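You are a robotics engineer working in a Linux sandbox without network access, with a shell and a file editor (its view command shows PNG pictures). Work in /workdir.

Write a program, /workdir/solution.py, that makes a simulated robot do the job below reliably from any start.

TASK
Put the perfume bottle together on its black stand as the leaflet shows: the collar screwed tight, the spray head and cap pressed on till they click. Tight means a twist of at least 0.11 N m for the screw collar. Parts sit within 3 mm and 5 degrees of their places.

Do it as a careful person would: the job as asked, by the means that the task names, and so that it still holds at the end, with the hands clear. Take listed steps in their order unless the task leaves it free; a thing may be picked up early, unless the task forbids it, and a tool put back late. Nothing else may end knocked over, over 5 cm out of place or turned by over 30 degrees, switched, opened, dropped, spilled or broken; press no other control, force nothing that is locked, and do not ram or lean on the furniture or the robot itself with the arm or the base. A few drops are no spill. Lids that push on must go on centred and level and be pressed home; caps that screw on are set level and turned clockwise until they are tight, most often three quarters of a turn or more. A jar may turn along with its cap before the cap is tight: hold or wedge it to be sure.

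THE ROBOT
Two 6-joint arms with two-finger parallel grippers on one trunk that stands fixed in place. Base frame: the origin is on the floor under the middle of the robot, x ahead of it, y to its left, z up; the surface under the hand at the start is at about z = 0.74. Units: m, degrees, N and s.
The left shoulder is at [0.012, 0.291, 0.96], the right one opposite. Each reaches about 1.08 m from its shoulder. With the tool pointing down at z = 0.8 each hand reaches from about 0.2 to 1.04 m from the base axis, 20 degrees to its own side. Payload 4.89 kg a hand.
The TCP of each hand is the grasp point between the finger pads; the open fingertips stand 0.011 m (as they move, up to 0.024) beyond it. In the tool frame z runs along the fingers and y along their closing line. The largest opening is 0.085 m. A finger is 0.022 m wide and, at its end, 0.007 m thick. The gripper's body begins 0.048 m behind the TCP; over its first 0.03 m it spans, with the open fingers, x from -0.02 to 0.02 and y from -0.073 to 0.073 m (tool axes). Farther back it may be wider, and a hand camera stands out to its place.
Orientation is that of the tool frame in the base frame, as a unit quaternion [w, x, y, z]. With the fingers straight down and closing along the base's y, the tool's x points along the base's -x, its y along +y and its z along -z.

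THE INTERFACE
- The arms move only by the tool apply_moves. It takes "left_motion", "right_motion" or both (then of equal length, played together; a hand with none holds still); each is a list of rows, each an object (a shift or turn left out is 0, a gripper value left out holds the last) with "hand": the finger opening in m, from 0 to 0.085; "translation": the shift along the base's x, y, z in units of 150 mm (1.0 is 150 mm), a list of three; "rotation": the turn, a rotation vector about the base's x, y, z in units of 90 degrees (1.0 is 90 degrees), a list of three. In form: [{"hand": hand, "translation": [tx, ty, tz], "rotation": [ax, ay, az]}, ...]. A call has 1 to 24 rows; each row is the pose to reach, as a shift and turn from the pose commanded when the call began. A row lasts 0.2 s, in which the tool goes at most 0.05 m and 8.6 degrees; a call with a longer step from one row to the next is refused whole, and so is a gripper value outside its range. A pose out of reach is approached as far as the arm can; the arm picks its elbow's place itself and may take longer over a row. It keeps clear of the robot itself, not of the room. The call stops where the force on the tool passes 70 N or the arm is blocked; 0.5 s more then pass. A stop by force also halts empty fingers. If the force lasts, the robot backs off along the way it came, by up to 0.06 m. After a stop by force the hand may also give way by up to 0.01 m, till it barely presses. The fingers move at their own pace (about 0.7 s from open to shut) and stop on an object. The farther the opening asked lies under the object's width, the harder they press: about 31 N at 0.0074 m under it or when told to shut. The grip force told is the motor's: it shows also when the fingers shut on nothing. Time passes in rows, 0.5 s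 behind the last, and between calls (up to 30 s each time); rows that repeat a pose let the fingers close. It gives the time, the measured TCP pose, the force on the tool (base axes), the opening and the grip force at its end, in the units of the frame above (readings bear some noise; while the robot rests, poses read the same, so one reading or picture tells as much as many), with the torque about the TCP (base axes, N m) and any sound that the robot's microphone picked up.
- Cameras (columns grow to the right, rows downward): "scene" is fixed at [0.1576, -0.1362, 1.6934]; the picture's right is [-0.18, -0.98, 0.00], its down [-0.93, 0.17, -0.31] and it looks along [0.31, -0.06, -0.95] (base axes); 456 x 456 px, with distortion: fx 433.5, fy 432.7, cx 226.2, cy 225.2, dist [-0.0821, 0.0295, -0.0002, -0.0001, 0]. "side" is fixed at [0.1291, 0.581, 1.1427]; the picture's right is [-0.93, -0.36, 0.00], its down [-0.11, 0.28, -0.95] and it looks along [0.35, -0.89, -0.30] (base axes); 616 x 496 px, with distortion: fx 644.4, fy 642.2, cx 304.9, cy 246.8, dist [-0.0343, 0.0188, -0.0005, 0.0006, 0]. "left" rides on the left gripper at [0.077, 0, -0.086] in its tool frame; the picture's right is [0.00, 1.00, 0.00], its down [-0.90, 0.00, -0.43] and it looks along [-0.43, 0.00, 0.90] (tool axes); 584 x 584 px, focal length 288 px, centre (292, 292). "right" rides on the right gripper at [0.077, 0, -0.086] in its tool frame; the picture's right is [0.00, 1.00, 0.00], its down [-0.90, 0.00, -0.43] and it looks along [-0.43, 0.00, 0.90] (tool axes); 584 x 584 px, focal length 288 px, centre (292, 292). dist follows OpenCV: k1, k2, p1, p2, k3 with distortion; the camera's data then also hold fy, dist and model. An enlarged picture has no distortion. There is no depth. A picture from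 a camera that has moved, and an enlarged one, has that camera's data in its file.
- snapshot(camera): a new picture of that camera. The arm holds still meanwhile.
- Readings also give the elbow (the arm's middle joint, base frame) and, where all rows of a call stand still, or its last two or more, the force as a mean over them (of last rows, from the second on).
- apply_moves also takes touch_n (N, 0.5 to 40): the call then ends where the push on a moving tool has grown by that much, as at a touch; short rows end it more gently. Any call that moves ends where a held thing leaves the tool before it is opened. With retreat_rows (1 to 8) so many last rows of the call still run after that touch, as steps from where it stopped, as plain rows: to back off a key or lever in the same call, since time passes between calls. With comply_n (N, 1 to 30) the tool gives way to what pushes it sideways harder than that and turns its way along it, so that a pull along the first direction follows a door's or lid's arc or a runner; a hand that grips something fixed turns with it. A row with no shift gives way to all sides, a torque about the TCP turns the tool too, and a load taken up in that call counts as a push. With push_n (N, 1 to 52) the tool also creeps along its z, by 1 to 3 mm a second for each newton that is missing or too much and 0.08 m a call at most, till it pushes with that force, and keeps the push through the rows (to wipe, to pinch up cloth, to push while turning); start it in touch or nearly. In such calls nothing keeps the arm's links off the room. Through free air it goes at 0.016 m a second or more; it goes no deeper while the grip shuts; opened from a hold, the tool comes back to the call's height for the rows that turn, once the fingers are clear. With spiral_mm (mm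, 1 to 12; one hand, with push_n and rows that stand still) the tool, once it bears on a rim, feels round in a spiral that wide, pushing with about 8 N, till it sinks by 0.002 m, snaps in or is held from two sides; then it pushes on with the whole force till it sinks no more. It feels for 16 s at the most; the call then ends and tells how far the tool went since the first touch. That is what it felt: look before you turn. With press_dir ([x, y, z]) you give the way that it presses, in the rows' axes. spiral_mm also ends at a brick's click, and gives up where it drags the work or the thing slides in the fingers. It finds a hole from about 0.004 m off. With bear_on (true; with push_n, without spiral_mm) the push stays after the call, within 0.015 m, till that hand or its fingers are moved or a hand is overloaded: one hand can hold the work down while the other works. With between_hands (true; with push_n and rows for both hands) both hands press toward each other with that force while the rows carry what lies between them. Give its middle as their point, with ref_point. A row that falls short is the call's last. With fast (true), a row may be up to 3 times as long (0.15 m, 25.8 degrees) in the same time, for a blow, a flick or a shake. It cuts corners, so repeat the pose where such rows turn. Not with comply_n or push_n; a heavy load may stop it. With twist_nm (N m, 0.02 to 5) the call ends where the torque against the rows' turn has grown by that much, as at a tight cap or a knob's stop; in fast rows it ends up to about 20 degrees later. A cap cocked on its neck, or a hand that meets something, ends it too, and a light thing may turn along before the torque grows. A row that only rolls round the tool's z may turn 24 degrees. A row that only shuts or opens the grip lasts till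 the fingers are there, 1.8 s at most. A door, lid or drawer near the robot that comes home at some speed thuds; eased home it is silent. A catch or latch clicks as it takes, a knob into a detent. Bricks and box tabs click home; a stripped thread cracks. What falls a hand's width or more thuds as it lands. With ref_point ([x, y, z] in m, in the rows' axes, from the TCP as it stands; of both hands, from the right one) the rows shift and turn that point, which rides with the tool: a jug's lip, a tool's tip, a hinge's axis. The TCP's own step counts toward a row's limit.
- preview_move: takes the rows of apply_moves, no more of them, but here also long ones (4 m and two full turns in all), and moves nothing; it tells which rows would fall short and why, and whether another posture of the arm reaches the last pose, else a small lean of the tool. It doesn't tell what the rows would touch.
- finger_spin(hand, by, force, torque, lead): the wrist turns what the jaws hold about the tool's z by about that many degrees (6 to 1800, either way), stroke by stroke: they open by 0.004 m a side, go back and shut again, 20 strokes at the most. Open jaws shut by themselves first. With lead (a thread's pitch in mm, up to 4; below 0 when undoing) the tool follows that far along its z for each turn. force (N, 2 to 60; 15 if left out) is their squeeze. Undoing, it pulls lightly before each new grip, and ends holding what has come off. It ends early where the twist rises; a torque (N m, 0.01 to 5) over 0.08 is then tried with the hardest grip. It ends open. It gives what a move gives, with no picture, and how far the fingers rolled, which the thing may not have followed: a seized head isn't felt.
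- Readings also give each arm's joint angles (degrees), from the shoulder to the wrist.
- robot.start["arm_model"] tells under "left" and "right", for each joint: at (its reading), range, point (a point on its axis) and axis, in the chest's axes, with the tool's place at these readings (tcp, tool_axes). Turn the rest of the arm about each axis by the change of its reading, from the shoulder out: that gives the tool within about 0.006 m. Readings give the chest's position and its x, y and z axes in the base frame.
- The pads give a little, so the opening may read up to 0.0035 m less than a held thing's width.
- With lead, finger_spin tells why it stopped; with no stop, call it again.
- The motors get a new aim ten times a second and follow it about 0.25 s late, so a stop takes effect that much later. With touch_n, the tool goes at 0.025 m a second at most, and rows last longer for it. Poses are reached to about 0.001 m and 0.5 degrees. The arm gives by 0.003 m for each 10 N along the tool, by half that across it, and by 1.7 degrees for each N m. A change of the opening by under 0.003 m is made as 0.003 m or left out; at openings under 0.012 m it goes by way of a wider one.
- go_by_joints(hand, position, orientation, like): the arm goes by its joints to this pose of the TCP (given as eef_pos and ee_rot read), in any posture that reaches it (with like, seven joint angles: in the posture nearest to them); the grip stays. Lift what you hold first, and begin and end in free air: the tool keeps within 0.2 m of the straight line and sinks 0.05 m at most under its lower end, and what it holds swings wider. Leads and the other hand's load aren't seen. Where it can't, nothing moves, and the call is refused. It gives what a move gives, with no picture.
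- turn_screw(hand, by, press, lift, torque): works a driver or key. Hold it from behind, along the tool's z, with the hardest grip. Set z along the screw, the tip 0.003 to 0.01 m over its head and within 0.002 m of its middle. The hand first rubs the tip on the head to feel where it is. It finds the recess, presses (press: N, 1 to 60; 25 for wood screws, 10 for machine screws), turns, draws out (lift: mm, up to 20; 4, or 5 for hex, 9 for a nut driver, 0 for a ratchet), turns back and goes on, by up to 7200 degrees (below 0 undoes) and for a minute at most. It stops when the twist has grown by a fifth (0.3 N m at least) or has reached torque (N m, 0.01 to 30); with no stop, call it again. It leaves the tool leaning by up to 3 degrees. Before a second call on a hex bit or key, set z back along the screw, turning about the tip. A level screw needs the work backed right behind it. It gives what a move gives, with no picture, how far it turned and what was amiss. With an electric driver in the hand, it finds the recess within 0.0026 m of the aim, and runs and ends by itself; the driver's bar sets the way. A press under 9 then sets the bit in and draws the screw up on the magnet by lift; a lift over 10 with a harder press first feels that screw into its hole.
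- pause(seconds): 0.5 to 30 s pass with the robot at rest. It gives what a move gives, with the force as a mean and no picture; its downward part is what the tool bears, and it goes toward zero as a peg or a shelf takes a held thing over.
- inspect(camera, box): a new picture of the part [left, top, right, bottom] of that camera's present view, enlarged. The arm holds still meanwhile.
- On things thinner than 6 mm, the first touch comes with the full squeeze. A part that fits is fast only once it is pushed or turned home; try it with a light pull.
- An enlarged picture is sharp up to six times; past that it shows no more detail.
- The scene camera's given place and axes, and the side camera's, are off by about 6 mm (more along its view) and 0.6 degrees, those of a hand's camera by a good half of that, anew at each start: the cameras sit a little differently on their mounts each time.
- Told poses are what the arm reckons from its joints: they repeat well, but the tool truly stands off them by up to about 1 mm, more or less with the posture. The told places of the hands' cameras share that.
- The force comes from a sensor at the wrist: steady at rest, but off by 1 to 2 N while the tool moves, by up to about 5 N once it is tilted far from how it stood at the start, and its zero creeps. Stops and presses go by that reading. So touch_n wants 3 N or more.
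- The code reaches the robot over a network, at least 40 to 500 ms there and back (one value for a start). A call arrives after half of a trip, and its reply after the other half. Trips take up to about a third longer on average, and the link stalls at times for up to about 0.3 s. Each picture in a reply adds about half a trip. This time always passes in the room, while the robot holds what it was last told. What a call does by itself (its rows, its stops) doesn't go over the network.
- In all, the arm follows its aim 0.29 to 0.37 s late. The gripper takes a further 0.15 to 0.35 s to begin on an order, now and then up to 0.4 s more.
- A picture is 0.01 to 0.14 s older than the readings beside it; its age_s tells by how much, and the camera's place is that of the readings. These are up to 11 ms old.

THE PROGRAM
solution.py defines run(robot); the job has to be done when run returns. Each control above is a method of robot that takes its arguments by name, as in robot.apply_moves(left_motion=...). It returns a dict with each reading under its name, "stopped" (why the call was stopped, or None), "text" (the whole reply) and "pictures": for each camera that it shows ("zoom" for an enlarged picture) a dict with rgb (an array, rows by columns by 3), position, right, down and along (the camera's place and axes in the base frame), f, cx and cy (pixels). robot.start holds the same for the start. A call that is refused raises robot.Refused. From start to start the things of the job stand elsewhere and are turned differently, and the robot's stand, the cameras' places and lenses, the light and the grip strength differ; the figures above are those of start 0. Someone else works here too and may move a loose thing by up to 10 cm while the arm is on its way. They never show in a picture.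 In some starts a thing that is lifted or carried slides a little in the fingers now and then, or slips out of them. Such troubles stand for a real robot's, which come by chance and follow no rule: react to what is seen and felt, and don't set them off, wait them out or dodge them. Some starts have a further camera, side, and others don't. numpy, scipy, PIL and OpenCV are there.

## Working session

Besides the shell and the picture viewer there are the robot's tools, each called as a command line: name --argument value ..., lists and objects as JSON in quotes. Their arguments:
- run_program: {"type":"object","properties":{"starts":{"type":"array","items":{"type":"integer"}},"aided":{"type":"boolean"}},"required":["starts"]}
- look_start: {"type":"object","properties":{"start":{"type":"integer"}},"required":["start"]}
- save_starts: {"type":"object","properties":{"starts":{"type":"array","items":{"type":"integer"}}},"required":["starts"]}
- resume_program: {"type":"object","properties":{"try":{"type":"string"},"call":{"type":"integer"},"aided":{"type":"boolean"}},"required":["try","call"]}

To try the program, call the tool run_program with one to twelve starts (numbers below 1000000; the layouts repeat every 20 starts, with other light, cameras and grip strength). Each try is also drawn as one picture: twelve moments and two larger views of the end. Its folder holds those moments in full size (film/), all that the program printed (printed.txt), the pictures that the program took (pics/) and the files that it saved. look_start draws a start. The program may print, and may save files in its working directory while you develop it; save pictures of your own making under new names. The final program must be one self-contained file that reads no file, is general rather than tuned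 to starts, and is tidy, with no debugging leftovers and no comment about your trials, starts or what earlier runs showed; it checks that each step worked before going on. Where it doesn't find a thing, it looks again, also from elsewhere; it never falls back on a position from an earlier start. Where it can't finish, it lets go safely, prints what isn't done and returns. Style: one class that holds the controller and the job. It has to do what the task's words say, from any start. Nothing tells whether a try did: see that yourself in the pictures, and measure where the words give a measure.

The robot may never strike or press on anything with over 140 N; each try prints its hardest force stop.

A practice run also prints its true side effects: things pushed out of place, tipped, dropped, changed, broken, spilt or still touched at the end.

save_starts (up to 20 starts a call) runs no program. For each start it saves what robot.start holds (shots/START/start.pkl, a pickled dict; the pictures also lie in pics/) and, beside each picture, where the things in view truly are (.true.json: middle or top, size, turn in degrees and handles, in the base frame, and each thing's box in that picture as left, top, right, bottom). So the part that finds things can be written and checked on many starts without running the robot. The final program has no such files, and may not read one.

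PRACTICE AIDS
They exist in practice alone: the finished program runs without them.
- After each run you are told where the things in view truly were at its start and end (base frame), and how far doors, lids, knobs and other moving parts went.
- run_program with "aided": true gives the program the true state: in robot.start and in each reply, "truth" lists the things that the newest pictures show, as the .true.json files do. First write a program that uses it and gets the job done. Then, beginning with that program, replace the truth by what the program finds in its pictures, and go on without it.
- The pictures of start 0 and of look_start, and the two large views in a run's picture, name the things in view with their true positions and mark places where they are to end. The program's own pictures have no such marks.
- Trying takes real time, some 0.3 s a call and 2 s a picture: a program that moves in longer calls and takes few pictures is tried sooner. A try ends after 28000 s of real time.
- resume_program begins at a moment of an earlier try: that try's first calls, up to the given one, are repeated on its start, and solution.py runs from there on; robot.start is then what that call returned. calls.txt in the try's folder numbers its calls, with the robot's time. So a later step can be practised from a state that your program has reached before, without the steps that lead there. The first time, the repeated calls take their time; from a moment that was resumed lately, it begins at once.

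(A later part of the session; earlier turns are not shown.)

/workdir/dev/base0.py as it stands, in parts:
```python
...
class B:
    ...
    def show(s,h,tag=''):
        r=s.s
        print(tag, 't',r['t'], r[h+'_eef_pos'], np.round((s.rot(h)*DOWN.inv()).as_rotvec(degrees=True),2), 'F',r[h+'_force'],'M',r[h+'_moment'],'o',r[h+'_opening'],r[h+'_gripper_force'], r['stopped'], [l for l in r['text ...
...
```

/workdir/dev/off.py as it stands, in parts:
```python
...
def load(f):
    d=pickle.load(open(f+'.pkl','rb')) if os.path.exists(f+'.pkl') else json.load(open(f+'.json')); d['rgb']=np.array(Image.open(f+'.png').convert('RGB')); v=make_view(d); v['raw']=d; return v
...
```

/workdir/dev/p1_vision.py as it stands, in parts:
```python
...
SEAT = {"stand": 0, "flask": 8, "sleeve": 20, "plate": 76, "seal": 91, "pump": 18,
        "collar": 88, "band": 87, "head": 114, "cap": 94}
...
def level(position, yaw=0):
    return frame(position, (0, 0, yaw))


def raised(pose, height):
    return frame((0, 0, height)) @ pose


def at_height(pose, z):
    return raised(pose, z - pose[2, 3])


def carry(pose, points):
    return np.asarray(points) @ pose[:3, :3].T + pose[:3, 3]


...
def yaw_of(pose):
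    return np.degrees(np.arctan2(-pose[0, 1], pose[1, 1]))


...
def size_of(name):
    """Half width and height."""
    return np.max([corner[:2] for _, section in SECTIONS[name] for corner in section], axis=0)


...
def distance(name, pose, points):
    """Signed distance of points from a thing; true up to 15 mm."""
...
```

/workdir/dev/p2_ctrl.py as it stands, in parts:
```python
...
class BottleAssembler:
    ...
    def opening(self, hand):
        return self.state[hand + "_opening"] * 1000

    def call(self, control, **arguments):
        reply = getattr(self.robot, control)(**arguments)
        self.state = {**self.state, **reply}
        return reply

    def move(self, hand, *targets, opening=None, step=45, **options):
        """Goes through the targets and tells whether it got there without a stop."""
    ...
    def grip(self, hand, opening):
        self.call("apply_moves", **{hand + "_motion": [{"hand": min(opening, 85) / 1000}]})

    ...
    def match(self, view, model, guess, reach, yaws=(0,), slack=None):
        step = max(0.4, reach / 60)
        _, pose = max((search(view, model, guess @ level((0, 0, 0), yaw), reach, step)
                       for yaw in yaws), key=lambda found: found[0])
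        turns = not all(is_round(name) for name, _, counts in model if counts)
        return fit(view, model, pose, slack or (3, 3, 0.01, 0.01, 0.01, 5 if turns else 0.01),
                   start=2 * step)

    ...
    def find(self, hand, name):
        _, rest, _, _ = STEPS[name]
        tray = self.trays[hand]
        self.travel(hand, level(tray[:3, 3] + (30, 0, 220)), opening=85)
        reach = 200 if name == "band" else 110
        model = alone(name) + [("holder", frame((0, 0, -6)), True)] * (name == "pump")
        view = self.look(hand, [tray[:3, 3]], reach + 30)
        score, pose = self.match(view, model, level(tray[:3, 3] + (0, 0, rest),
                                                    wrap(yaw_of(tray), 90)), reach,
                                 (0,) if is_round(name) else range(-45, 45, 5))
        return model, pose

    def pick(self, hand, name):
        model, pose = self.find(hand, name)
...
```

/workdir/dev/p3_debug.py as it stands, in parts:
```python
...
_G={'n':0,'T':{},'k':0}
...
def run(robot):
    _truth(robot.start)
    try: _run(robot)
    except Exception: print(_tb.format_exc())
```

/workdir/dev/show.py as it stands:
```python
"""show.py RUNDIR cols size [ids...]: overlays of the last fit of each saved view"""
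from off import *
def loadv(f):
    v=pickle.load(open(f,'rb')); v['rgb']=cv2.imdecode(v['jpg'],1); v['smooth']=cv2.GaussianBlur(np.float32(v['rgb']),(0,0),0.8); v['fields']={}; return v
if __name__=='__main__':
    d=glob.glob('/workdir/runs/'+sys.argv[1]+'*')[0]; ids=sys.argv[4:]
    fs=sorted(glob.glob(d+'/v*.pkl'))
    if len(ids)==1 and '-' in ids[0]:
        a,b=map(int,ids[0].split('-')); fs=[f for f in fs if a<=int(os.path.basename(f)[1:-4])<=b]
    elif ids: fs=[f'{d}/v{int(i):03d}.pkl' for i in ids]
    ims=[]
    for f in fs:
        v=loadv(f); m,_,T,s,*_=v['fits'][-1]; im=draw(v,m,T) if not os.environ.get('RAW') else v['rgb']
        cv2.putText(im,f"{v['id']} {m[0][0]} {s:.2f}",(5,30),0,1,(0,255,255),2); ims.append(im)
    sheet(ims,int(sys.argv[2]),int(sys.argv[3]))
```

resume_program --try "010_start0" --call 148 --aided true

```text
start 0: the program ran to its end; ended at 344 s after 27 calls; force stops 0; side effects: scent shoulder is still touched; scent collar is still touched; picture: runs/011_start0/film.png
truly, at the start (base frame, m): perfume stand middle [0.501, -0.118, 0.75], turned -111.0 degrees; glass flask middle [0.484, 0.107, 0.788], turned -98.0 degrees; lacquer sleeve middle [0.561, 0.096, 0.774], turned -98.0 degrees; square shoulder plate middle [0.509, -0.331, 0.756], turned -104.0 degrees; neck seal middle [0.471, 0.013, 0.752], turned -98.0 degrees; pump with its dip tube middle [0.548, 0.002, 0.801], turned -98.0 degrees; neck band middle [0.408, -0.401, 0.747], turned -104.0 degrees; screw collar middle [0.432, -0.299, 0.754], turned -104.0 degrees; spray head middle [0.419, -0.352, 0.75], turned -104.0 degrees; round perfume cap middle [0.488, -0.414, 0.764], turned -104.0 degrees; bottle tray middle [0.516,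 0.057, 0.787], turned -98.0 degrees; perfume leaflet middle [0.723, -0.124, 0.873], turned -90.0 degrees; trim tray middle [0.461, -0.358, 0.747], turned -104.0 degrees
truly, at the end (base frame, m): perfume stand middle [0.502, -0.118, 0.75], turned -112.0 degrees; glass flask middle [0.502, -0.118, 0.793], turned -112.0 degrees; lacquer sleeve middle [0.502, -0.118, 0.79], turned -112.0 degrees; square shoulder plate middle [0.502, -0.117, 0.822], turned -112.0 degrees; neck seal middle [0.502, -0.118, 0.836], turned -117.0 degrees; pump with its dip tube middle [0.502, -0.118, 0.809], turned -123.0 degrees; neck band middle [0.408, -0.401, 0.747], turned -104.0 degrees; screw collar middle [0.502, -0.118, 0.837], turned -115.0 degrees; spray head middle [0.419, -0.352, 0.75], turned -104.0 degrees; round perfume cap middle [0.488, -0.414, 0.764], turned -104.0 degrees; bottle tray middle [0.516, 0.057, 0.787], turned -98.0 degrees; perfume leaflet middle [0.723, -0.124, 0.873], turned -90.0 degrees; trim tray middle [0.461, -0.358, 0.747], turned -104.0 degrees
8.   114.6] [  0.1   0.  -79.8] F [-4.9, -2.6, 19.8] M [-0.1, 0.04, 0.03] o 23.9 30.4 {'push_n': 20, 'twist_nm': 0.2} 
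      TRUE flask (502, -118, 8, 97, -112, 0)
      TRUE sleeve (502, -118, 20, 80, -112, 0)
      TRUE plate (502, -117, 76, 88, -112, 0)
      TRUE seal (502, -117, 91, 102, -112, 0)
      TRUE pump (502, -117, 18, 120, -113, 0)
      TRUE collar (502, -117, 88, 107, -65, 0)
#21 apply r n4 t333.8 [ 502.2 -118.   114.6] [  0.1  -0.1 -90.1] F [-4.4, -2.6, 19.7] M [-0.09, 0.11, 0.04] o 23.9 30.6 {'push_n': 20, 'twist_nm': 0.2} 
      TRUE stand (501, -118, 0, 20, -112, 0)
      TRUE pump (502, -117, 18, 120, -114, 0)
      TRUE collar (502, -117, 88, 107, -75, 0)
#22 apply r n4 t335.3 [ 502.2 -118.   114.5] [  0.4   0.1 -99.8] F [-4.6, -3.0, 19.4] M [-0.01, 0.14, 0.05] o 23.9 30.5 {'push_n': 20, 'twist_nm': 0.2} 
      TRUE flask (502, -117, 8, 97, -112, 0)
      TRUE pump (502, -117, 18, 120, -115, 0)
      TRUE collar (502, -117, 88, 107, -85, 0)
#23 apply r n4 t336.9 [ 502.1 -118.   114.4] [   0.4    0.1 -109.9] F [-4.8, -2.9, 19.6] M [-0.09, 0.1, 0.07] o 23.9 30.4 {'push_n': 20, 'twist_nm': 0.2} 
      TRUE seal (502, -117, 91, 102, -113, 0)
      TRUE pump (502, -117, 18, 120, -116, 0)
      TRUE collar (502, -117, 88, 107, -95, 0)
#24 apply r n4 t338.4 [ 502.1 -117.8  114.2] [   0.6   -0.  -119.6] F [-4.9, -2.9, 19.3] M [-0.08, 0.09, 0.12] o 23.9 31.3 {'push_n': 20, 'twist_nm': 0.2} 
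      TRUE seal (502, -117, 91, 102, -114, 0)
      TRUE pump (502, -117, 17, 120, -118, 0)
      TRUE collar (502, -117, 88, 107, -104, 0)
#25 apply r n4 t340.8 [ 502.1 -117.5  113.5] [   0.6    0.1 -129.6] F [-5.6, -2.7, 19.2] M [-0.11, 0.07, 0.17] o 24.3 30.9 {'push_n': 20, 'twist_nm': 0.2} 
      TRUE seal (502, -117, 91, 102, -116, 0)
      TRUE pump (502, -117, 17, 120, -122, 0)
      TRUE collar (502, -117, 88, 107, -112, 0)
#26 apply r n4 t342.8 [ 502.3 -117.7  111.4] [   0.6    0.3 -138.2] F [-1.2, -1.0, 1.2] M [-0.08, -0.08, -0.01] o 24.9 30.2 {'push_n': 20, 'twist_nm': 0.2} stopped in row 4 (right hand): the torque grew by the amount asked; the commanded pose is now the measured one
      TRUE stand (502, -118, 0, 20, -112, 0)
      TRUE flask (502, -118, 8, 97, -112, 0)
      TRUE seal (502, -118, 91, 102, -117, 0)
      TRUE pump (502, -118, 18, 120, -123, 0)
      TRUE collar (502, -118, 88, 107, -115, 0)
#27 pause r n0 t344.4 [ 502.2 -117.6  111.4] [   0.7    0.3 -138.1] F [-0.8, -0.4, -0.2] M [-0.05, -0.13, 0.0] o 24.9 29.9 {'seconds': 1}
```

```bash
cd /workdir/dev; ./lg 011 1 999 300 | grep -E "^#|stand|collar"
```

```text
#1 apply r n11 t302.9 [ 501.8 -117.7 116.9] [-0.4 0.4 99.9] F [-0.5, -0.1, -0.2] M [0.0, -0.09, 0.0] o 38.0 0.0 
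#2 apply r n1 t304.2 [ 501.8 -117.7 116.9] [-0.5 0.3 99.8] F [-0.4, -0.3, 0.0] M [0.04, -0.09, 0.01] o 23.9 30.6 
 TRUE collar (502, -118, 89, 108, 114, 0)
#3 apply r n4 t305.8 [ 502. -117.6 116.6] [-0.5 0.1 90.2] F [-4.2, -0.3, 19.0] M [0.0, 0.08, 0.02] o 23.9 30.8 {'push_n': 20, 'twist_nm': 0.2} 
 TRUE collar (502, -118, 89, 108, 105, 0)
#4 apply r n4 t307.3 [ 502.2 -117.3 116.5] [-0.5 0.2 80. ] F [-4.6, -1.8, 19.7] M [-0.07, 0.11, 0.03] o 23.9 31.1 {'push_n': 20, 'twist_nm': 0.2} 
 TRUE collar (502, -118, 89, 108, 94, 0)
#5 apply r n4 t308.9 [ 502.3 -117.3 116.4] [-0.4 0.1 70. ] F [-4.4, -2.1, 19.8] M [-0.01, 0.1, 0.03] o 23.9 30.7 {'push_n': 20, 'twist_nm': 0.2} 
 TRUE collar (502, -118, 89, 108, 84, 0)
#6 apply r n4 t310.4 [ 502.3 -117.6 116.3] [-0.1 -0.1 60.3] F [-3.6, 0.4, 19.4] M [-0.06, 0.12, 0.02] o 23.9 31.1 {'push_n': 20, 'twist_nm': 0.2} 
 TRUE collar (502, -118, 89, 108, 75, 0)
#7 apply r n4 t312.0 [ 502.5 -117.5 116.1] [ 0. -0.1 50.1] F [-4.6, -0.6, 21.5] M [0.01, 0.08, 0.02] o 23.9 30.3 {'push_n': 20, 'twist_nm': 0.2} 
 TRUE collar (502, -118, 88, 108, 65, 0)
#8 apply r n4 t313.5 [ 502.3 -117.7 115.9] [ 0. -0.1 39.9] F [-4.0, -0.4, 19.5] M [0.0, 0.12, 0.03] o 23.9 31.2 {'push_n': 20, 'twist_nm': 0.2} 
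 TRUE collar (502, -118, 88, 108, 55, 0)
#9 apply r n4 t315.1 [ 502.5 -117.7 115.7] [ 0.1 -0.1 30. ] F [-4.6, -0.6, 21.6] M [0.02, 0.05, 0.03] o 23.9 30.5 {'push_n': 20, 'twist_nm': 0.2} 
 TRUE collar (502, -118, 88, 108, 45, 0)
#10 apply r n4 t316.6 [ 502.4 -117.6 115.5] [-0.1 -0.1 19.9] F [-2.8, -0.1, 19.2] M [0.06, 0.01, 0.02] o 23.9 31.0 {'push_n': 20, 'twist_nm': 0.2} 
 TRUE collar (502, -118, 88, 108, 35, 0)
#11 apply r n4 t318.2 [ 502.7 -117.8 115.4] [ 0.2 0.1 10.3] F [-4.1, -0.6, 21.7] M [-0.03, -0.03, 0.03] o 23.9 31.1 {'push_n': 20, 'twist_nm': 0.2} 
 TRUE collar (502, -118, 88, 108, 25, 0)
#12 apply r n4 t319.7 [ 502.5 -117.8 115.3] [0.1 0. 0.2] F [-4.1, -0.4, 19.7] M [-0.03, 0.08, 0.03] o 23.9 31.0 {'push_n': 20, 'twist_nm': 0.2} 
 TRUE collar (502, -118, 88, 108, 15, 0)
#13 apply r n4 t321.3 [ 502.4 -117.7 115.3] [ 0. -0.1 -10.1] F [-3.1, -2.8, 19.3] M [-0.09, -0.03, 0.03] o 23.9 30.6 {'push_n': 20, 'twist_nm': 0.2} 
 TRUE collar (502, -118, 88, 108, 5, 0)
#14 apply r n4 t322.9 [ 502.4 -117.8 115.2] [ 0.1 0. -20.1] F [-2.6, -1.3, 19.0] M [0.0, -0.05, 0.02] o 23.9 30.4 {'push_n': 20, 'twist_nm': 0.2} 
 TRUE collar (502, -118, 88, 108, -5, 0)
#15 apply r n4 t324.5 [ 502.7 -117.8 115.1] [ 0. 0.1 -30. ] F [-4.6, -2.3, 20.0] M [-0.09, 0.07, 0.02] o 23.9 30.8 {'push_n': 20, 'twist_nm': 0.2} 
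 TRUE collar (502, -118, 88, 108, -15, 0)
#16 apply r n4 t326.0 [ 502.5 -117.8 115. ] [ 0. 0. -39.8] F [-4.6, -2.5, 19.8] M [-0.09, 0.09, 0.02] o 23.9 31.0 {'push_n': 20, 'twist_nm': 0.2} 
 TRUE collar (502, -118, 88, 107, -25, 0)
#17 apply r n4 t327.6 [ 502.5 -117.7 115. ] [ 0. 0.1 -49.7] F [-4.4, -3.1, 19.4] M [-0.04, 0.12, 0.03] o 23.9 31.7 {'push_n': 20, 'twist_nm': 0.2} 
 TRUE collar (502, -117, 88, 107, -35, 0)
#18 apply r n4 t329.1 [ 502.5 -117.7 114.9] [ -0.1 0. -60. ] F [-4.0, -3.1, 19.7] M [-0.04, 0.18, 0.03] o 23.9 30.8 {'push_n': 20, 'twist_nm': 0.2} 
 TRUE collar (502, -117, 88, 107, -45, 0)
#19 apply r n4 t330.7 [ 502.4 -117.9 114.8] [ 0.1 0. -70.2] F [-4.4, -2.6, 19.5] M [-0.09, 0.11, 0.02] o 23.9 30.5 {'push_n': 20, 'twist_nm': 0.2} 
 TRUE collar (502, -117, 88, 107, -55, 0)
#20 apply r n4 t332.2 [ 502.2 -118. 114.6] [ 0.1 0. -79.8] F [-4.9, -2.6, 19.8] M [-0.1, 0.04, 0.03] o 23.9 30.4 {'push_n': 20, 'twist_nm': 0.2} 
 TRUE collar (502, -117, 88, 107, -65, 0)
#21 apply r n4 t333.8 [ 502.2 -118. 114.6] [ 0.1 -0.1 -90.1] F [-4.4, -2.6, 19.7] M [-0.09, 0.11, 0.04] o 23.9 30.6 {'push_n': 20, 'twist_nm': 0.2} 
 TRUE stand (501, -118, 0, 20, -112, 0)
 TRUE collar (502, -117, 88, 107, -75, 0)
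#22 apply r n4 t335.3 [ 502.2 -118. 114.5] [ 0.4 0.1 -99.8] F [-4.6, -3.0, 19.4] M [-0.01, 0.14, 0.05] o 23.9 30.5 {'push_n': 20, 'twist_nm': 0.2} 
 TRUE collar (502, -117, 88, 107, -85, 0)
#23 apply r n4 t336.9 [ 502.1 -118. 114.4] [ 0.4 0.1 -109.9] F [-4.8, -2.9, 19.6] M [-0.09, 0.1, 0.07] o 23.9 30.4 {'push_n': 20, 'twist_nm': 0.2} 
 TRUE collar (502, -117, 88, 107, -95, 0)
#24 apply r n4 t338.4 [ 502.1 -117.8 114.2] [ 0.6 -0. -119.6] F [-4.9, -2.9, 19.3] M [-0.08, 0.09, 0.12] o 23.9 31.3 {'push_n': 20, 'twist_nm': 0.2} 
 TRUE collar (502, -117, 88, 107, -104, 0)
#25 apply r n4 t340.8 [ 502.1 -117.5 113.5] [ 0.6 0.1 -129.6] F [-5.6, -2.7, 19.2] M [-0.11, 0.07, 0.17] o 24.3 30.9 {'push_n': 20, 'twist_nm': 0.2} 
 TRUE collar (502, -117, 88, 107, -112, 0)
#26 apply r n4 t342.8 [ 502.3 -117.7 111.4] [ 0.6 0.3 -138.2] F [-1.2, -1.0, 1.2] M [-0.08, -0.08, -0.01] o 24.9 30.2 {'push_n': 20, 'twist_nm': 0.2} stopped in row 4 (right hand): the torque grew by the amount asked; the commanded pose is now the measured one
 TRUE stand (502, -118, 0, 20, -112, 0)
 TRUE collar (502, -118, 88, 107, -115, 0)
#27 pause r n0 t344.4 [ 502.2 -117.6 111.4] [ 0.7 0.3 -138.1] F [-0.8, -0.4, -0.2] M [-0.05, -0.13, 0.0] o 24.9 29.9 {'seconds': 1} 
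```

```bash
cd /workdir/dev; cat > x2.py <<'E'
def _asm(self):
    h='right'
    self.move(h,level((502.0,-118.3,118.3),100))
    self.grip(h,0)
    self.move(h,level((502.0,-118.3,117.3),-80))
    self.grip(h,34)
    self.move(h,level((502.0,-118.3,117.3),80))
    self.grip(h,0)
    for push in (0,3,6,9,12):
      for k in range(12):
        y0=_G['T']['stand'][4]
        rows=[dict(rotation=[0,0,-min(i+1,3)*2/90]) for i in range(5)]
        r=self.call('apply_moves',right_motion=rows,**(dict(push_n=push) if push else {}))
        if r['stopped'] or abs(_G['T']['stand'][4]-y0)>2: break
    self.call('pause',seconds=1)
    print('\n'*3+' '*3000)
BottleAssembler.assemble=_asm
E
cat p1_vision.py p2_ctrl.py p3_debug.py x2.py > ../solution.py
```

```text
(no output)
```

resume_program --try "010_start0" --call 148 --aided true

```text
start 0: the program ran to its end; ended at 419 s after 69 calls; force stops 0; side effects: scent collar is still touched; picture: runs/012_start0/film.png
truly, at the start (base frame, m): perfume stand middle [0.501, -0.118, 0.75], turned -111.0 degrees; glass flask middle [0.484, 0.107, 0.788], turned -98.0 degrees; lacquer sleeve middle [0.561, 0.096, 0.774], turned -98.0 degrees; square shoulder plate middle [0.509, -0.331, 0.756], turned -104.0 degrees; neck seal middle [0.471, 0.013, 0.752], turned -98.0 degrees; pump with its dip tube middle [0.548, 0.002, 0.801], turned -98.0 degrees; neck band middle [0.408, -0.401, 0.747], turned -104.0 degrees; screw collar middle [0.432, -0.299, 0.754], turned -104.0 degrees; spray head middle [0.419, -0.352, 0.75], turned -104.0 degrees; round perfume cap middle [0.488, -0.414, 0.764], turned -104.0 degrees; bottle tray middle [0.516, 0.057, 0.787], turned -98.0 degrees; perfume leaflet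 middle [0.723, -0.124, 0.873], turned -90.0 degrees; trim tray middle [0.461, -0.358, 0.747], turned -104.0 degrees
truly, at the end (base frame, m): perfume stand middle [0.501, -0.117, 0.75], turned -114.0 degrees; lacquer sleeve middle [0.501, -0.117, 0.79], turned -114.0 degrees; square shoulder plate middle [0.501, -0.117, 0.822], turned -114.0 degrees; pump with its dip tube middle [0.501, -0.117, 0.809], turned -131.0 degrees; neck band middle [0.408, -0.401, 0.747], turned -104.0 degrees; screw collar middle [0.501, -0.117, 0.837], turned -121.0 degrees; spray head middle [0.419, -0.352, 0.75], turned -104.0 degrees; round perfume cap middle [0.488, -0.414, 0.764], turned -104.0 degrees; bottle tray middle [0.516, 0.057, 0.787], turned -98.0 degrees; perfume leaflet middle [0.723, -0.124, 0.873], turned -90.0 degrees; trim tray middle [0.461, -0.358, 0.747], turned -104.0 degrees
```

```bash
cd /workdir/dev; ./lg 012 1 999 300 | grep -E "^#|stand|collar"
```

```text
#1 apply r n11 t302.9 [ 502. -117.7 118.4] [ -0.5 0.3 100.1] F [-0.5, -0.2, -0.4] M [0.01, -0.09, 0.01] o 38.0 0.0 
#2 apply r n1 t304.4 [ 502. -117.7 118.5] [ -0.5 0.3 100.1] F [-0.6, 0.2, 0.1] M [-0.03, -0.1, 0.0] o 23.9 30.6 
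 TRUE collar (502, -118, 89, 108, 114, 0)
#3 apply r n22 t307.9 [ 501.7 -116.9 118.9] [ 0.3 -0.2 -164.4] F [-1.1, -0.7, 4.9] M [0.0, -0.07, -0.02] o 23.9 30.9 right hand out of reach, approached as far as the arm can: row 14 (row 14: joint 6 at its end (1 is at the shoulder); short by 0.002 m and 9.0 degrees)
 TRUE collar (502, -117, 89, 109, -150, 1)
#4 apply r n2 t308.9 [ 501.6 -116.2 119.1] [ 0.3 -0.7 -164.3] F [-1.2, -2.3, 5.7] M [-0.06, 0.08, -0.02] o 23.9 30.8 right hand out of reach, approached as far as the arm can: row 1 (row 1: joint 6 at its end (1 is at the shoulder); short by 0.001 m and 18.0 degrees)
 TRUE collar (502, -116, 89, 109, -150, 1)
#5 apply r n1 t311.1 [ 501.6 -116.3 119.1] [ 0.3 -0.7 -164.1] F [-0.2, -0.4, 0.0] M [0.05, -0.05, 0.0] o 34.4 0.1 
 TRUE collar (502, -118, 89, 109, -150, 0)
#6 apply r n22 t312.0 [ 501.7 -115.5 119.3] [ 0.3 -0.7 -164.1] F [0.0, -0.5, -0.1] M [0.05, -0.01, 0.0] o 34.4 0.1 right hand out of reach, approached as far as the arm can: row 1 (row 1: joint 6 at its end (1 is at the shoulder); short by 0.002 m and 7.0 degrees)
#7 apply r n2 t313.2 [ 501.7 -115.5 119.3] [ 0.2 -0.7 -169.7] F [-0.3, -0.6, -0.1] M [0.07, -0.07, 0.0] o 34.4 0.3 
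#8 apply r n1 t314.5 [ 501.8 -115.6 119.4] [ 0.2 -0.7 -169.2] F [0.2, -1.3, 0.3] M [0.07, -0.05, 0.0] o 24.3 30.3 
 TRUE collar (501, -116, 89, 110, -150, 1)
#9 apply r n5 t316.3 [ 501.8 -115.9 119.3] [ 0.4 -0.7 -175.3] F [0.5, -0.8, -0.3] M [0.02, -0.06, 0.02] o 24.3 30.7 
 TRUE collar (501, -116, 89, 110, -156, 1)
#10 apply r n5 t318.0 [ 501.2 -115.9 119.3] [ -0.5 0.7 178.7] F [0.0, -1.2, 2.1] M [0.06, -0.07, 0.01] o 24.3 30.7 
 TRUE collar (501, -116, 89, 109, -162, 1)
#11 apply r n5 t319.8 [ 501.5 -115.9 119.2] [ -0.5 0.7 172.8] F [0.1, -0.6, -0.1] M [0.02, -0.06, 0.02] o 24.3 30.1 
 TRUE collar (501, -116, 89, 109, -168, 1)
#12 apply r n5 t321.5 [ 501.6 -116.1 119.1] [ -0.5 0.7 166.7] F [-0.2, -1.0, 0.0] M [0.1, -0.07, 0.02] o 24.3 31.1 
 TRUE collar (501, -116, 89, 109, -174, 1)
#13 apply r n5 t323.3 [ 501.8 -115.6 119.1] [ -0.7 1. 160.7] F [-0.3, -2.6, 0.5] M [-0.1, -0.04, 0.02] o 24.3 30.6 
 TRUE collar (501, -116, 89, 109, 180, 1)
#14 apply r n5 t325.0 [ 501.9 -115.7 119.1] [ -0.6 1. 154.8] F [-0.3, -0.7, 0.2] M [0.03, -0.11, 0.02] o 24.3 31.0 
 TRUE collar (501, -116, 89, 109, 174, 1)
#15 apply r n5 t326.8 [ 501.6 -115.8 119.1] [ -0.3 0.9 148.7] F [1.1, -0.6, 0.0] M [0.02, -0.13, 0.03] o 24.3 30.8 
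 TRUE collar (501, -116, 89, 109, 167, 1)
#16 apply r n5 t328.5 [ 501.7 -115.9 119. ] [ -0.5 0.9 142.7] F [0.1, -0.3, -0.3] M [0.0, -0.07, 0.02] o 24.3 30.8 
 TRUE collar (501, -116, 89, 109, 161, 1)
#17 apply r n5 t330.3 [ 501.8 -116. 119. ] [ -0.4 0.7 136.8] F [-0.1, -0.7, -0.4] M [0.05, -0.07, 0.01] o 24.3 31.1 
 TRUE collar (501, -116, 89, 109, 155, 1)
#18 apply r n5 t332.0 [ 501.9 -116.1 118.9] [ -0.3 0.7 130.5] F [-0.1, -0.1, -0.1] M [-0.03, -0.06, 0.02] o 24.3 31.1 
 TRUE collar (501, -116, 89, 109, 149, 1)
#19 apply r n5 t333.8 [ 501.7 -115.8 118.9] [ -0.3 0.7 124.6] F [0.0, -0.8, 0.2] M [0.07, -0.07, 0.01] o 24.3 30.7 
 TRUE collar (501, -116, 89, 109, 143, 2)
#20 apply r n5 t335.5 [ 501.8 -115.9 118.9] [ -0.3 0.6 118.5] F [0.0, -0.4, -0.3] M [0.01, -0.08, 0.03] o 24.3 30.7 
 TRUE collar (501, -116, 89, 109, 137, 2)
#21 apply r n5 t337.3 [ 501.9 -116.1 118.7] [ -0.3 0.5 112.8] F [0.2, -0.8, 2.3] M [0.01, -0.03, 0.03] o 24.3 30.9 {'push_n': 3} 
 TRUE collar (502, -116, 89, 109, 131, 1)
#22 apply r n5 t339.0 [ 501.6 -115.7 118.8] [ -0.4 0.7 106.7] F [0.4, -2.4, 3.0] M [-0.05, -0.16, 0.03] o 24.3 30.7 {'push_n': 3} 
 TRUE collar (501, -115, 89, 109, 125, 2)
#23 apply r n5 t340.8 [ 502. -116. 118.4] [ -0.1 0.8 100.4] F [0.5, -1.0, 2.6] M [-0.03, -0.22, 0.02] o 24.3 30.7 {'push_n': 3} 
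 TRUE collar (502, -116, 89, 109, 118, 2)
#24 apply r n5 t342.5 [ 501.5 -116.1 118.4] [-0.4 0.5 94.6] F [1.5, -1.5, 2.4] M [0.03, -0.16, 0.02] o 24.3 31.2 {'push_n': 3} 
 TRUE collar (501, -116, 89, 109, 113, 1)
#25 apply r n5 t344.3 [ 501.8 -116.3 118.3] [ 0. 0.5 88.5] F [0.6, -0.8, 2.6] M [-0.07, -0.24, 0.02] o 24.3 30.7 {'push_n': 3} 
 TRUE collar (502, -116, 89, 109, 106, 1)
#26 apply r n5 t346.0 [ 501.7 -116.2 118.2] [-0.3 0.5 82.8] F [-0.2, -1.1, 2.7] M [0.03, -0.13, 0.04] o 24.3 31.2 {'push_n': 3} 
 TRUE collar (502, -116, 89, 109, 101, 1)
#27 apply r n5 t347.8 [ 501.8 -116.3 118.2] [-0.1 0.6 76.5] F [0.8, -1.3, 2.8] M [0.0, -0.22, 0.03] o 24.3 30.7 {'push_n': 3} 
 TRUE collar (502, -116, 89, 109, 94, 1)
#28 apply r n5 t349.6 [ 501.5 -116.2 118.1] [-0.1 0.4 70.4] F [0.1, -1.0, 3.2] M [-0.09, -0.18, 0.02] o 24.3 30.8 {'push_n': 3} 
 TRUE collar (502, -116, 89, 109, 88, 1)
#29 apply r n5 t351.3 [ 501.8 -116.5 118.1] [ 0. 0.5 64.8] F [0.5, -2.1, 3.4] M [-0.16, -0.2, 0.02] o 24.3 30.4 {'push_n': 3} 
 TRUE collar (502, -116, 89, 109, 82, 1)
#30 apply r n5 t353.1 [ 501.6 -115.9 118.1] [-0.2 0.6 58.6] F [-0.7, -2.4, 3.5] M [-0.14, -0.09, 0.03] o 24.3 30.7 {'push_n': 3} 
 TRUE stand (501, -118, 0, 20, -112, 0)
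 TRUE collar (502, -116, 89, 109, 76, 1)
#31 apply r n5 t354.8 [ 501.7 -116.4 118. ] [ 0.1 0.4 52.5] F [0.2, -2.7, 3.0] M [-0.14, -0.24, 0.04] o 24.3 30.7 {'push_n': 3} 
 TRUE collar (502, -116, 89, 109, 70, 1)
#32 apply r n5 t356.6 [ 501.7 -115.8 118. ] [-0.2 0.6 46.5] F [-1.3, -2.6, 3.5] M [-0.13, -0.14, 0.03] o 24.3 30.6 {'push_n': 3} 
 TRUE collar (502, -116, 89, 109, 64, 1)
#33 apply r n5 t358.3 [ 501.7 -115.9 117.9] [-0.2 0.5 40.6] F [-0.8, -3.1, 5.6] M [-0.15, -0.2, 0.02] o 24.3 30.9 {'push_n': 6} 
 TRUE collar (502, -116, 89, 109, 58, 1)
#34 apply r n5 t360.1 [ 501.5 -116.2 118.3] [-0.2 0.2 34.4] F [-0.8, -3.7, 5.7] M [-0.23, -0.11, 0.02] o 24.3 31.0 {'push_n': 6} 
 TRUE collar (502, -116, 88, 108, 52, 1)
#35 apply r n5 t361.8 [ 501.7 -116. 118.3] [-0.2 0.3 28.5] F [-1.8, -3.1, 6.3] M [-0.14, -0.12, 0.02] o 24.3 30.9 {'push_n': 6} 
 TRUE collar (502, -116, 88, 108, 46, 1)
#36 apply r n5 t363.6 [ 501.7 -115.9 118.2] [-0.2 0.3 22.7] F [-1.8, -2.8, 5.8] M [-0.18, -0.13, 0.03] o 24.3 30.6 {'push_n': 6} 
 TRUE collar (502, -116, 88, 108, 40, 1)
#37 apply r n5 t365.3 [ 501.5 -116.3 118.1] [ 0. 0.2 16.6] F [-1.8, -3.7, 6.3] M [-0.35, -0.06, 0.02] o 24.3 30.8 {'push_n': 6} 
 TRUE collar (502, -116, 88, 108, 34, 1)
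#38 apply r n5 t367.1 [ 501.3 -116. 118.1] [-0.1 0.3 10.6] F [-1.4, -2.9, 5.7] M [-0.17, -0.07, 0.02] o 24.3 30.3 {'push_n': 6} 
 TRUE collar (502, -116, 88, 108, 28, 1)
#39 apply r n5 t368.8 [ 501.2 -116.3 118. ] [0. 0.2 4.5] F [-1.9, -4.2, 5.5] M [-0.27, -0.09, 0.02] o 24.3 30.8 {'push_n': 6} 
 TRUE collar (501, -116, 88, 108, 22, 1)
#40 apply r n5 t370.6 [ 501.1 -116.3 117.9] [ 0.1 0.2 -1.4] F [-1.2, -4.0, 6.1] M [-0.32, 0.0, 0.03] o 24.3 31.0 {'push_n': 6} 
 TRUE collar (501, -116, 88, 108, 16, 1)
#41 apply r n5 t372.3 [ 501.2 -116.2 117.9] [ 0.1 0.3 -7.5] F [-0.9, -4.1, 5.7] M [-0.28, -0.05, 0.03] o 24.3 30.8 {'push_n': 6} 
 TRUE collar (501, -116, 88, 108, 9, 1)
#42 apply r n5 t374.1 [ 501. -116.4 117.8] [ 0.3 0.2 -13.4] F [-1.2, -2.7, 5.8] M [-0.16, -0.07, 0.03] o 24.3 31.1 {'push_n': 6} 
 TRUE collar (501, -116, 88, 108, 4, 1)
#43 apply r n5 t375.8 [ 501. -116.4 117.8] [ 0.3 0.1 -19.3] F [-1.0, -2.8, 5.7] M [-0.17, -0.03, 0.02] o 24.3 30.1 {'push_n': 6} 
 TRUE collar (501, -116, 88, 108, -3, 1)
#44 apply r n5 t377.6 [ 500.8 -116.4 117.4] [ 0.3 0.1 -25.5] F [-0.4, -2.7, 5.4] M [-0.15, 0.04, 0.03] o 24.3 31.1 {'push_n': 6} 
 TRUE collar (501, -116, 88, 108, -9, 1)
#45 apply r n5 t379.3 [ 500.9 -116.2 117.3] [ 0.3 0. -31.2] F [-2.7, -4.1, 10.4] M [-0.28, -0.07, 0.01] o 24.3 30.5 {'push_n': 9} 
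 TRUE collar (501, -116, 88, 108, -14, 1)
#46 apply r n5 t381.1 [ 500.9 -116.4 117.3] [ 0.5 0. -37.4] F [-1.2, -3.2, 7.5] M [-0.17, 0.0, 0.03] o 24.3 30.7 {'push_n': 9} 
 TRUE collar (501, -116, 88, 108, -20, 1)
#47 apply r n5 t382.8 [ 500.9 -116.1 117.2] [ 0.4 -0.1 -43.3] F [-1.5, -4.0, 8.2] M [-0.22, 0.0, 0.03] o 24.3 31.0 {'push_n': 9} 
 TRUE collar (501, -116, 88, 108, -26, 1)
#48 apply r n5 t384.6 [ 500.9 -116.4 117.2] [ 0.6 0. -49.3] F [-1.6, -2.9, 7.9] M [-0.16, -0.02, 0.01] o 24.3 30.7 {'push_n': 9} 
 TRUE collar (501, -116, 88, 108, -32, 0)
#49 apply r n5 t386.3 [ 501. -115.9 117.2] [ 0.2 -0.1 -55.3] F [-1.8, -3.6, 10.7] M [-0.19, 0.03, 0.03] o 24.3 30.4 {'push_n': 9} 
 TRUE collar (501, -116, 88, 108, -38, 1)
#50 apply r n5 t388.1 [ 501. -116. 117.1] [ 0.4 -0.2 -61.2] F [-1.4, -2.7, 10.7] M [-0.11, 0.06, 0.02] o 24.3 31.0 {'push_n': 9} 
 TRUE collar (501, -116, 88, 108, -44, 1)
#51 apply r n5 t389.8 [ 501. -116.1 117.1] [ 0.5 -0.2 -67.3] F [-1.7, -2.6, 10.1] M [0.0, 0.01, 0.01] o 24.3 30.9 {'push_n': 9} 
 TRUE stand (501, -117, 0, 20, -112, 0)
 TRUE collar (501, -116, 88, 108, -51, 1)
#52 apply r n5 t391.6 [ 501. -116. 117.] [ 0.5 -0.2 -73.2] F [-1.6, -2.3, 10.2] M [-0.06, 0.02, 0.02] o 24.3 30.7 {'push_n': 9} 
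 TRUE collar (501, -116, 88, 108, -56, 1)
#53 apply r n5 t393.3 [ 501.1 -116. 117. ] [ 0.4 -0.4 -79.4] F [-1.7, -2.1, 10.0] M [-0.07, 0.0, 0.03] o 24.3 30.9 {'push_n': 9} 
 TRUE collar (501, -116, 88, 108, -63, 1)
#54 apply r n5 t395.1 [ 501.2 -116. 117. ] [ 0.5 -0.4 -85.1] F [-0.9, -1.5, 7.6] M [-0.1, 0.04, 0.04] o 24.3 30.8 {'push_n': 9} 
 TRUE collar (501, -116, 88, 108, -68, 1)
#55 apply r n5 t396.9 [ 501.2 -115.9 117. ] [ 0.5 -0.4 -91.5] F [-1.0, -1.5, 7.6] M [-0.1, 0.04, 0.03] o 24.3 30.1 {'push_n': 9} 
 TRUE collar (501, -116, 88, 107, -75, 1)
#56 apply r n5 t398.6 [ 501.3 -115.9 116.9] [ 0.6 -0.4 -97.4] F [-1.4, -1.6, 7.6] M [-0.07, -0.02, 0.03] o 24.3 30.1 {'push_n': 9} 
 TRUE collar (501, -116, 88, 107, -81, 1)
#57 apply r n5 t400.4 [ 501.5 -115.7 117. ] [ 0.5 -0.5 -103.4] F [-2.8, -2.3, 12.6] M [-0.07, -0.01, 0.04] o 24.3 30.8 {'push_n': 12} 
 TRUE collar (502, -116, 88, 107, -87, 1)
#58 apply r n5 t402.1 [ 501.7 -115.7 117. ] [ 0.5 -0.5 -109.1] F [-2.2, -1.9, 12.6] M [-0.11, 0.03, 0.05] o 24.3 31.0 {'push_n': 12} 
 TRUE collar (502, -116, 88, 107, -92, 1)
#59 apply r n5 t403.9 [ 501.7 -115.9 116.9] [ 0.7 -0.5 -115.2] F [-2.4, -2.7, 13.1] M [-0.06, 0.07, 0.06] o 24.3 30.5 {'push_n': 12} 
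 TRUE collar (502, -116, 88, 107, -99, 1)
#60 apply r n5 t405.6 [ 501.7 -116. 116.9] [ 0.7 -0.6 -121.2] F [-2.4, -1.8, 10.7] M [-0.09, -0.03, 0.08] o 24.3 31.2 {'push_n': 12} 
 TRUE collar (502, -116, 88, 107, -105, 1)
#61 apply r n5 t407.4 [ 501.8 -116.1 116.9] [ 0.9 -0.7 -127. ] F [-2.2, -1.9, 10.2] M [-0.05, -0.02, 0.11] o 24.3 30.6 {'push_n': 12} 
 TRUE collar (502, -117, 88, 107, -110, 1)
#62 apply r n5 t409.1 [ 501.8 -115.9 116.7] [ 0.6 -0.9 -133.1] F [-1.9, -1.7, 10.9] M [-0.1, 0.02, 0.16] o 24.3 31.1 {'push_n': 12} 
 TRUE collar (502, -116, 88, 107, -115, 1)
#63 apply r n5 t410.9 [ 501.6 -115.6 116.3] [ 0.9 -0.4 -139. ] F [-2.4, -1.9, 10.1] M [-0.03, -0.05, 0.17] o 24.3 30.5 {'push_n': 12} 
 TRUE stand (501, -117, 0, 20, -113, 0)
 TRUE collar (501, -116, 88, 107, -119, 0)
#64 apply r n5 t412.6 [ 502.3 -115.4 115.4] [ 0.9 -0.6 -145.1] F [-2.4, -2.0, 12.5] M [-0.04, 0.01, 0.18] o 24.9 30.8 {'push_n': 12} 
 TRUE stand (501, -117, 0, 20, -114, 0)
 TRUE collar (501, -116, 88, 107, -120, 0)
#65 apply r n5 t414.4 [ 502. -115.6 114.6] [ 0.9 -0.6 -151. ] F [0.1, -2.7, 12.0] M [0.0, 0.02, 0.16] o 24.9 31.7 {'push_n': 12} 
 TRUE collar (501, -116, 88, 107, -121, 0)
#66 apply r n5 t415.7 [ 502.6 -116. 114.2] [ 0.8 -0.3 -155.2] F [-1.0, 0.4, 10.0] M [0.01, 0.02, 0.14] o 24.9 30.9 {'push_n': 12} right hand out of reach, approached as far as the arm can: row 3 (row 3: joint 6 at its end (1 is at the shoulder); short by 0.0 m and 2.0 degrees)
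 TRUE collar (501, -117, 88, 107, -121, 0)
#67 apply r n5 t416.7 [ 502.6 -116.3 114.2] [ 1. -0.2 -155.2] F [-1.0, 2.8, 9.4] M [0.06, 0.0, 0.13] o 24.9 30.9 {'push_n': 12} right hand out of reach, approached as far as the arm can: row 1 (row 1: joint 6 at its end (1 is at the shoulder); short by 0.0 m and 2.0 degrees)
#68 apply r n5 t417.6 [ 502.7 -117.2 114.3] [ 1. 0.6 -155.4] F [-2.7, 4.4, 9.8] M [0.12, 0.02, 0.12] o 24.9 31.1 {'push_n': 12} right hand out of reach, approached as far as the arm can: row 1 (row 1: joint 6 at its end (1 is at the shoulder); short by 0.0 m and 2.0 degrees)
 TRUE collar (501, -117, 88, 107, -121, 1)
#69 pause r n0 t419.2 [ 502.8 -117.3 114.3] [ 1. 0.6 -155.4] F [-2.7, 4.3, 9.4] M [0.14, 0.0, 0.11] o 24.9 30.9 {'seconds': 1} 
```

```bash
cd /workdir/dev
cat > x1.py <<'E'
def _fin(self,hand,name,seat):
    if name=='collar':
        start=self.pose(hand)
        axis=carry(seat@self.load[hand][1],(0,0,0))
        z=start[2,3]; turned=0; yaw=yaw_of(start)
        for stroke in range(10):
            free=self.move(hand,self.aim[hand]@level((0,0,0),-85-yaw),push_n=9,twist_nm=0.06)
            turned+=yaw-yaw_of(self.pose(hand))
            print('turned',turned,'sunk',z-self.pose(hand)[2,3])
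            self.grip(hand,33)
            yaw=75 if free else 40
            self.move(hand,level((*axis[:2],z-min(turned/180,6)+1),yaw))
            zero=self.state[hand+'_moment'][2]
            self.grip(hand,0)
            if not free: break
        for k in range(10):
            r=self.call('apply_moves',right_motion=[dict(rotation=[0,0,-min(i+1,3)*1.5/90]) for i in range(4)],push_n=14)
        self.aim[hand]=self.pose(hand)
    if name in('head','cap'):
        top=level(carry(seat@self.load[hand][1],(0,0,size_of(name)[1])),yaw_of(seat))
        self.grip(hand,self.opening(hand)+10)
        self.move(hand,raised(top,24+15),step=15)
        self.grip(hand,0)
        self.move(hand,raised(top,24-4),step=1.5,touch_n=4)
        for f in (10,20,30,40,50):
            r=self.call('apply_moves',right_motion=[{}]*6,push_n=f)
            if 'click' in r['text']: print([(k,v) for k,v in r.items() if not k.startswith(('left','right','truth','text'))]); break
        self.aim[hand]=self.pose(hand)
        self.move(hand,raised(top,24+6),step=5)
        self.move(hand,raised(top,24-4),step=1,touch_n=4)
        self.move(hand,raised(top,24+6),step=5)
BottleAssembler.finish=_fin
E
python - <<'E'
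s=open('p3_debug.py').read()
s=s.replace("    except Exception: print(_tb.format_exc())","    except Exception: print(_tb.format_exc())\n    print(' '*3000)")
open('p3_debug.py','w').write(s)
s=open('p2_ctrl.py').read()
s=s.replace('''        return model, pose

    def pick''','''        if distance("tray", tray, carry(pose, (0, 0, -rest))) > 5:
            score, pose = self.match(view, model, at_height(pose, 0), 10)
        return model, pose

    def pick''')
open('p2_ctrl.py','w').write(s)
E
cat p1_vision.py p2_ctrl.py p3_debug.py x1.py > ../solution.py
```

```text
(no output)
```

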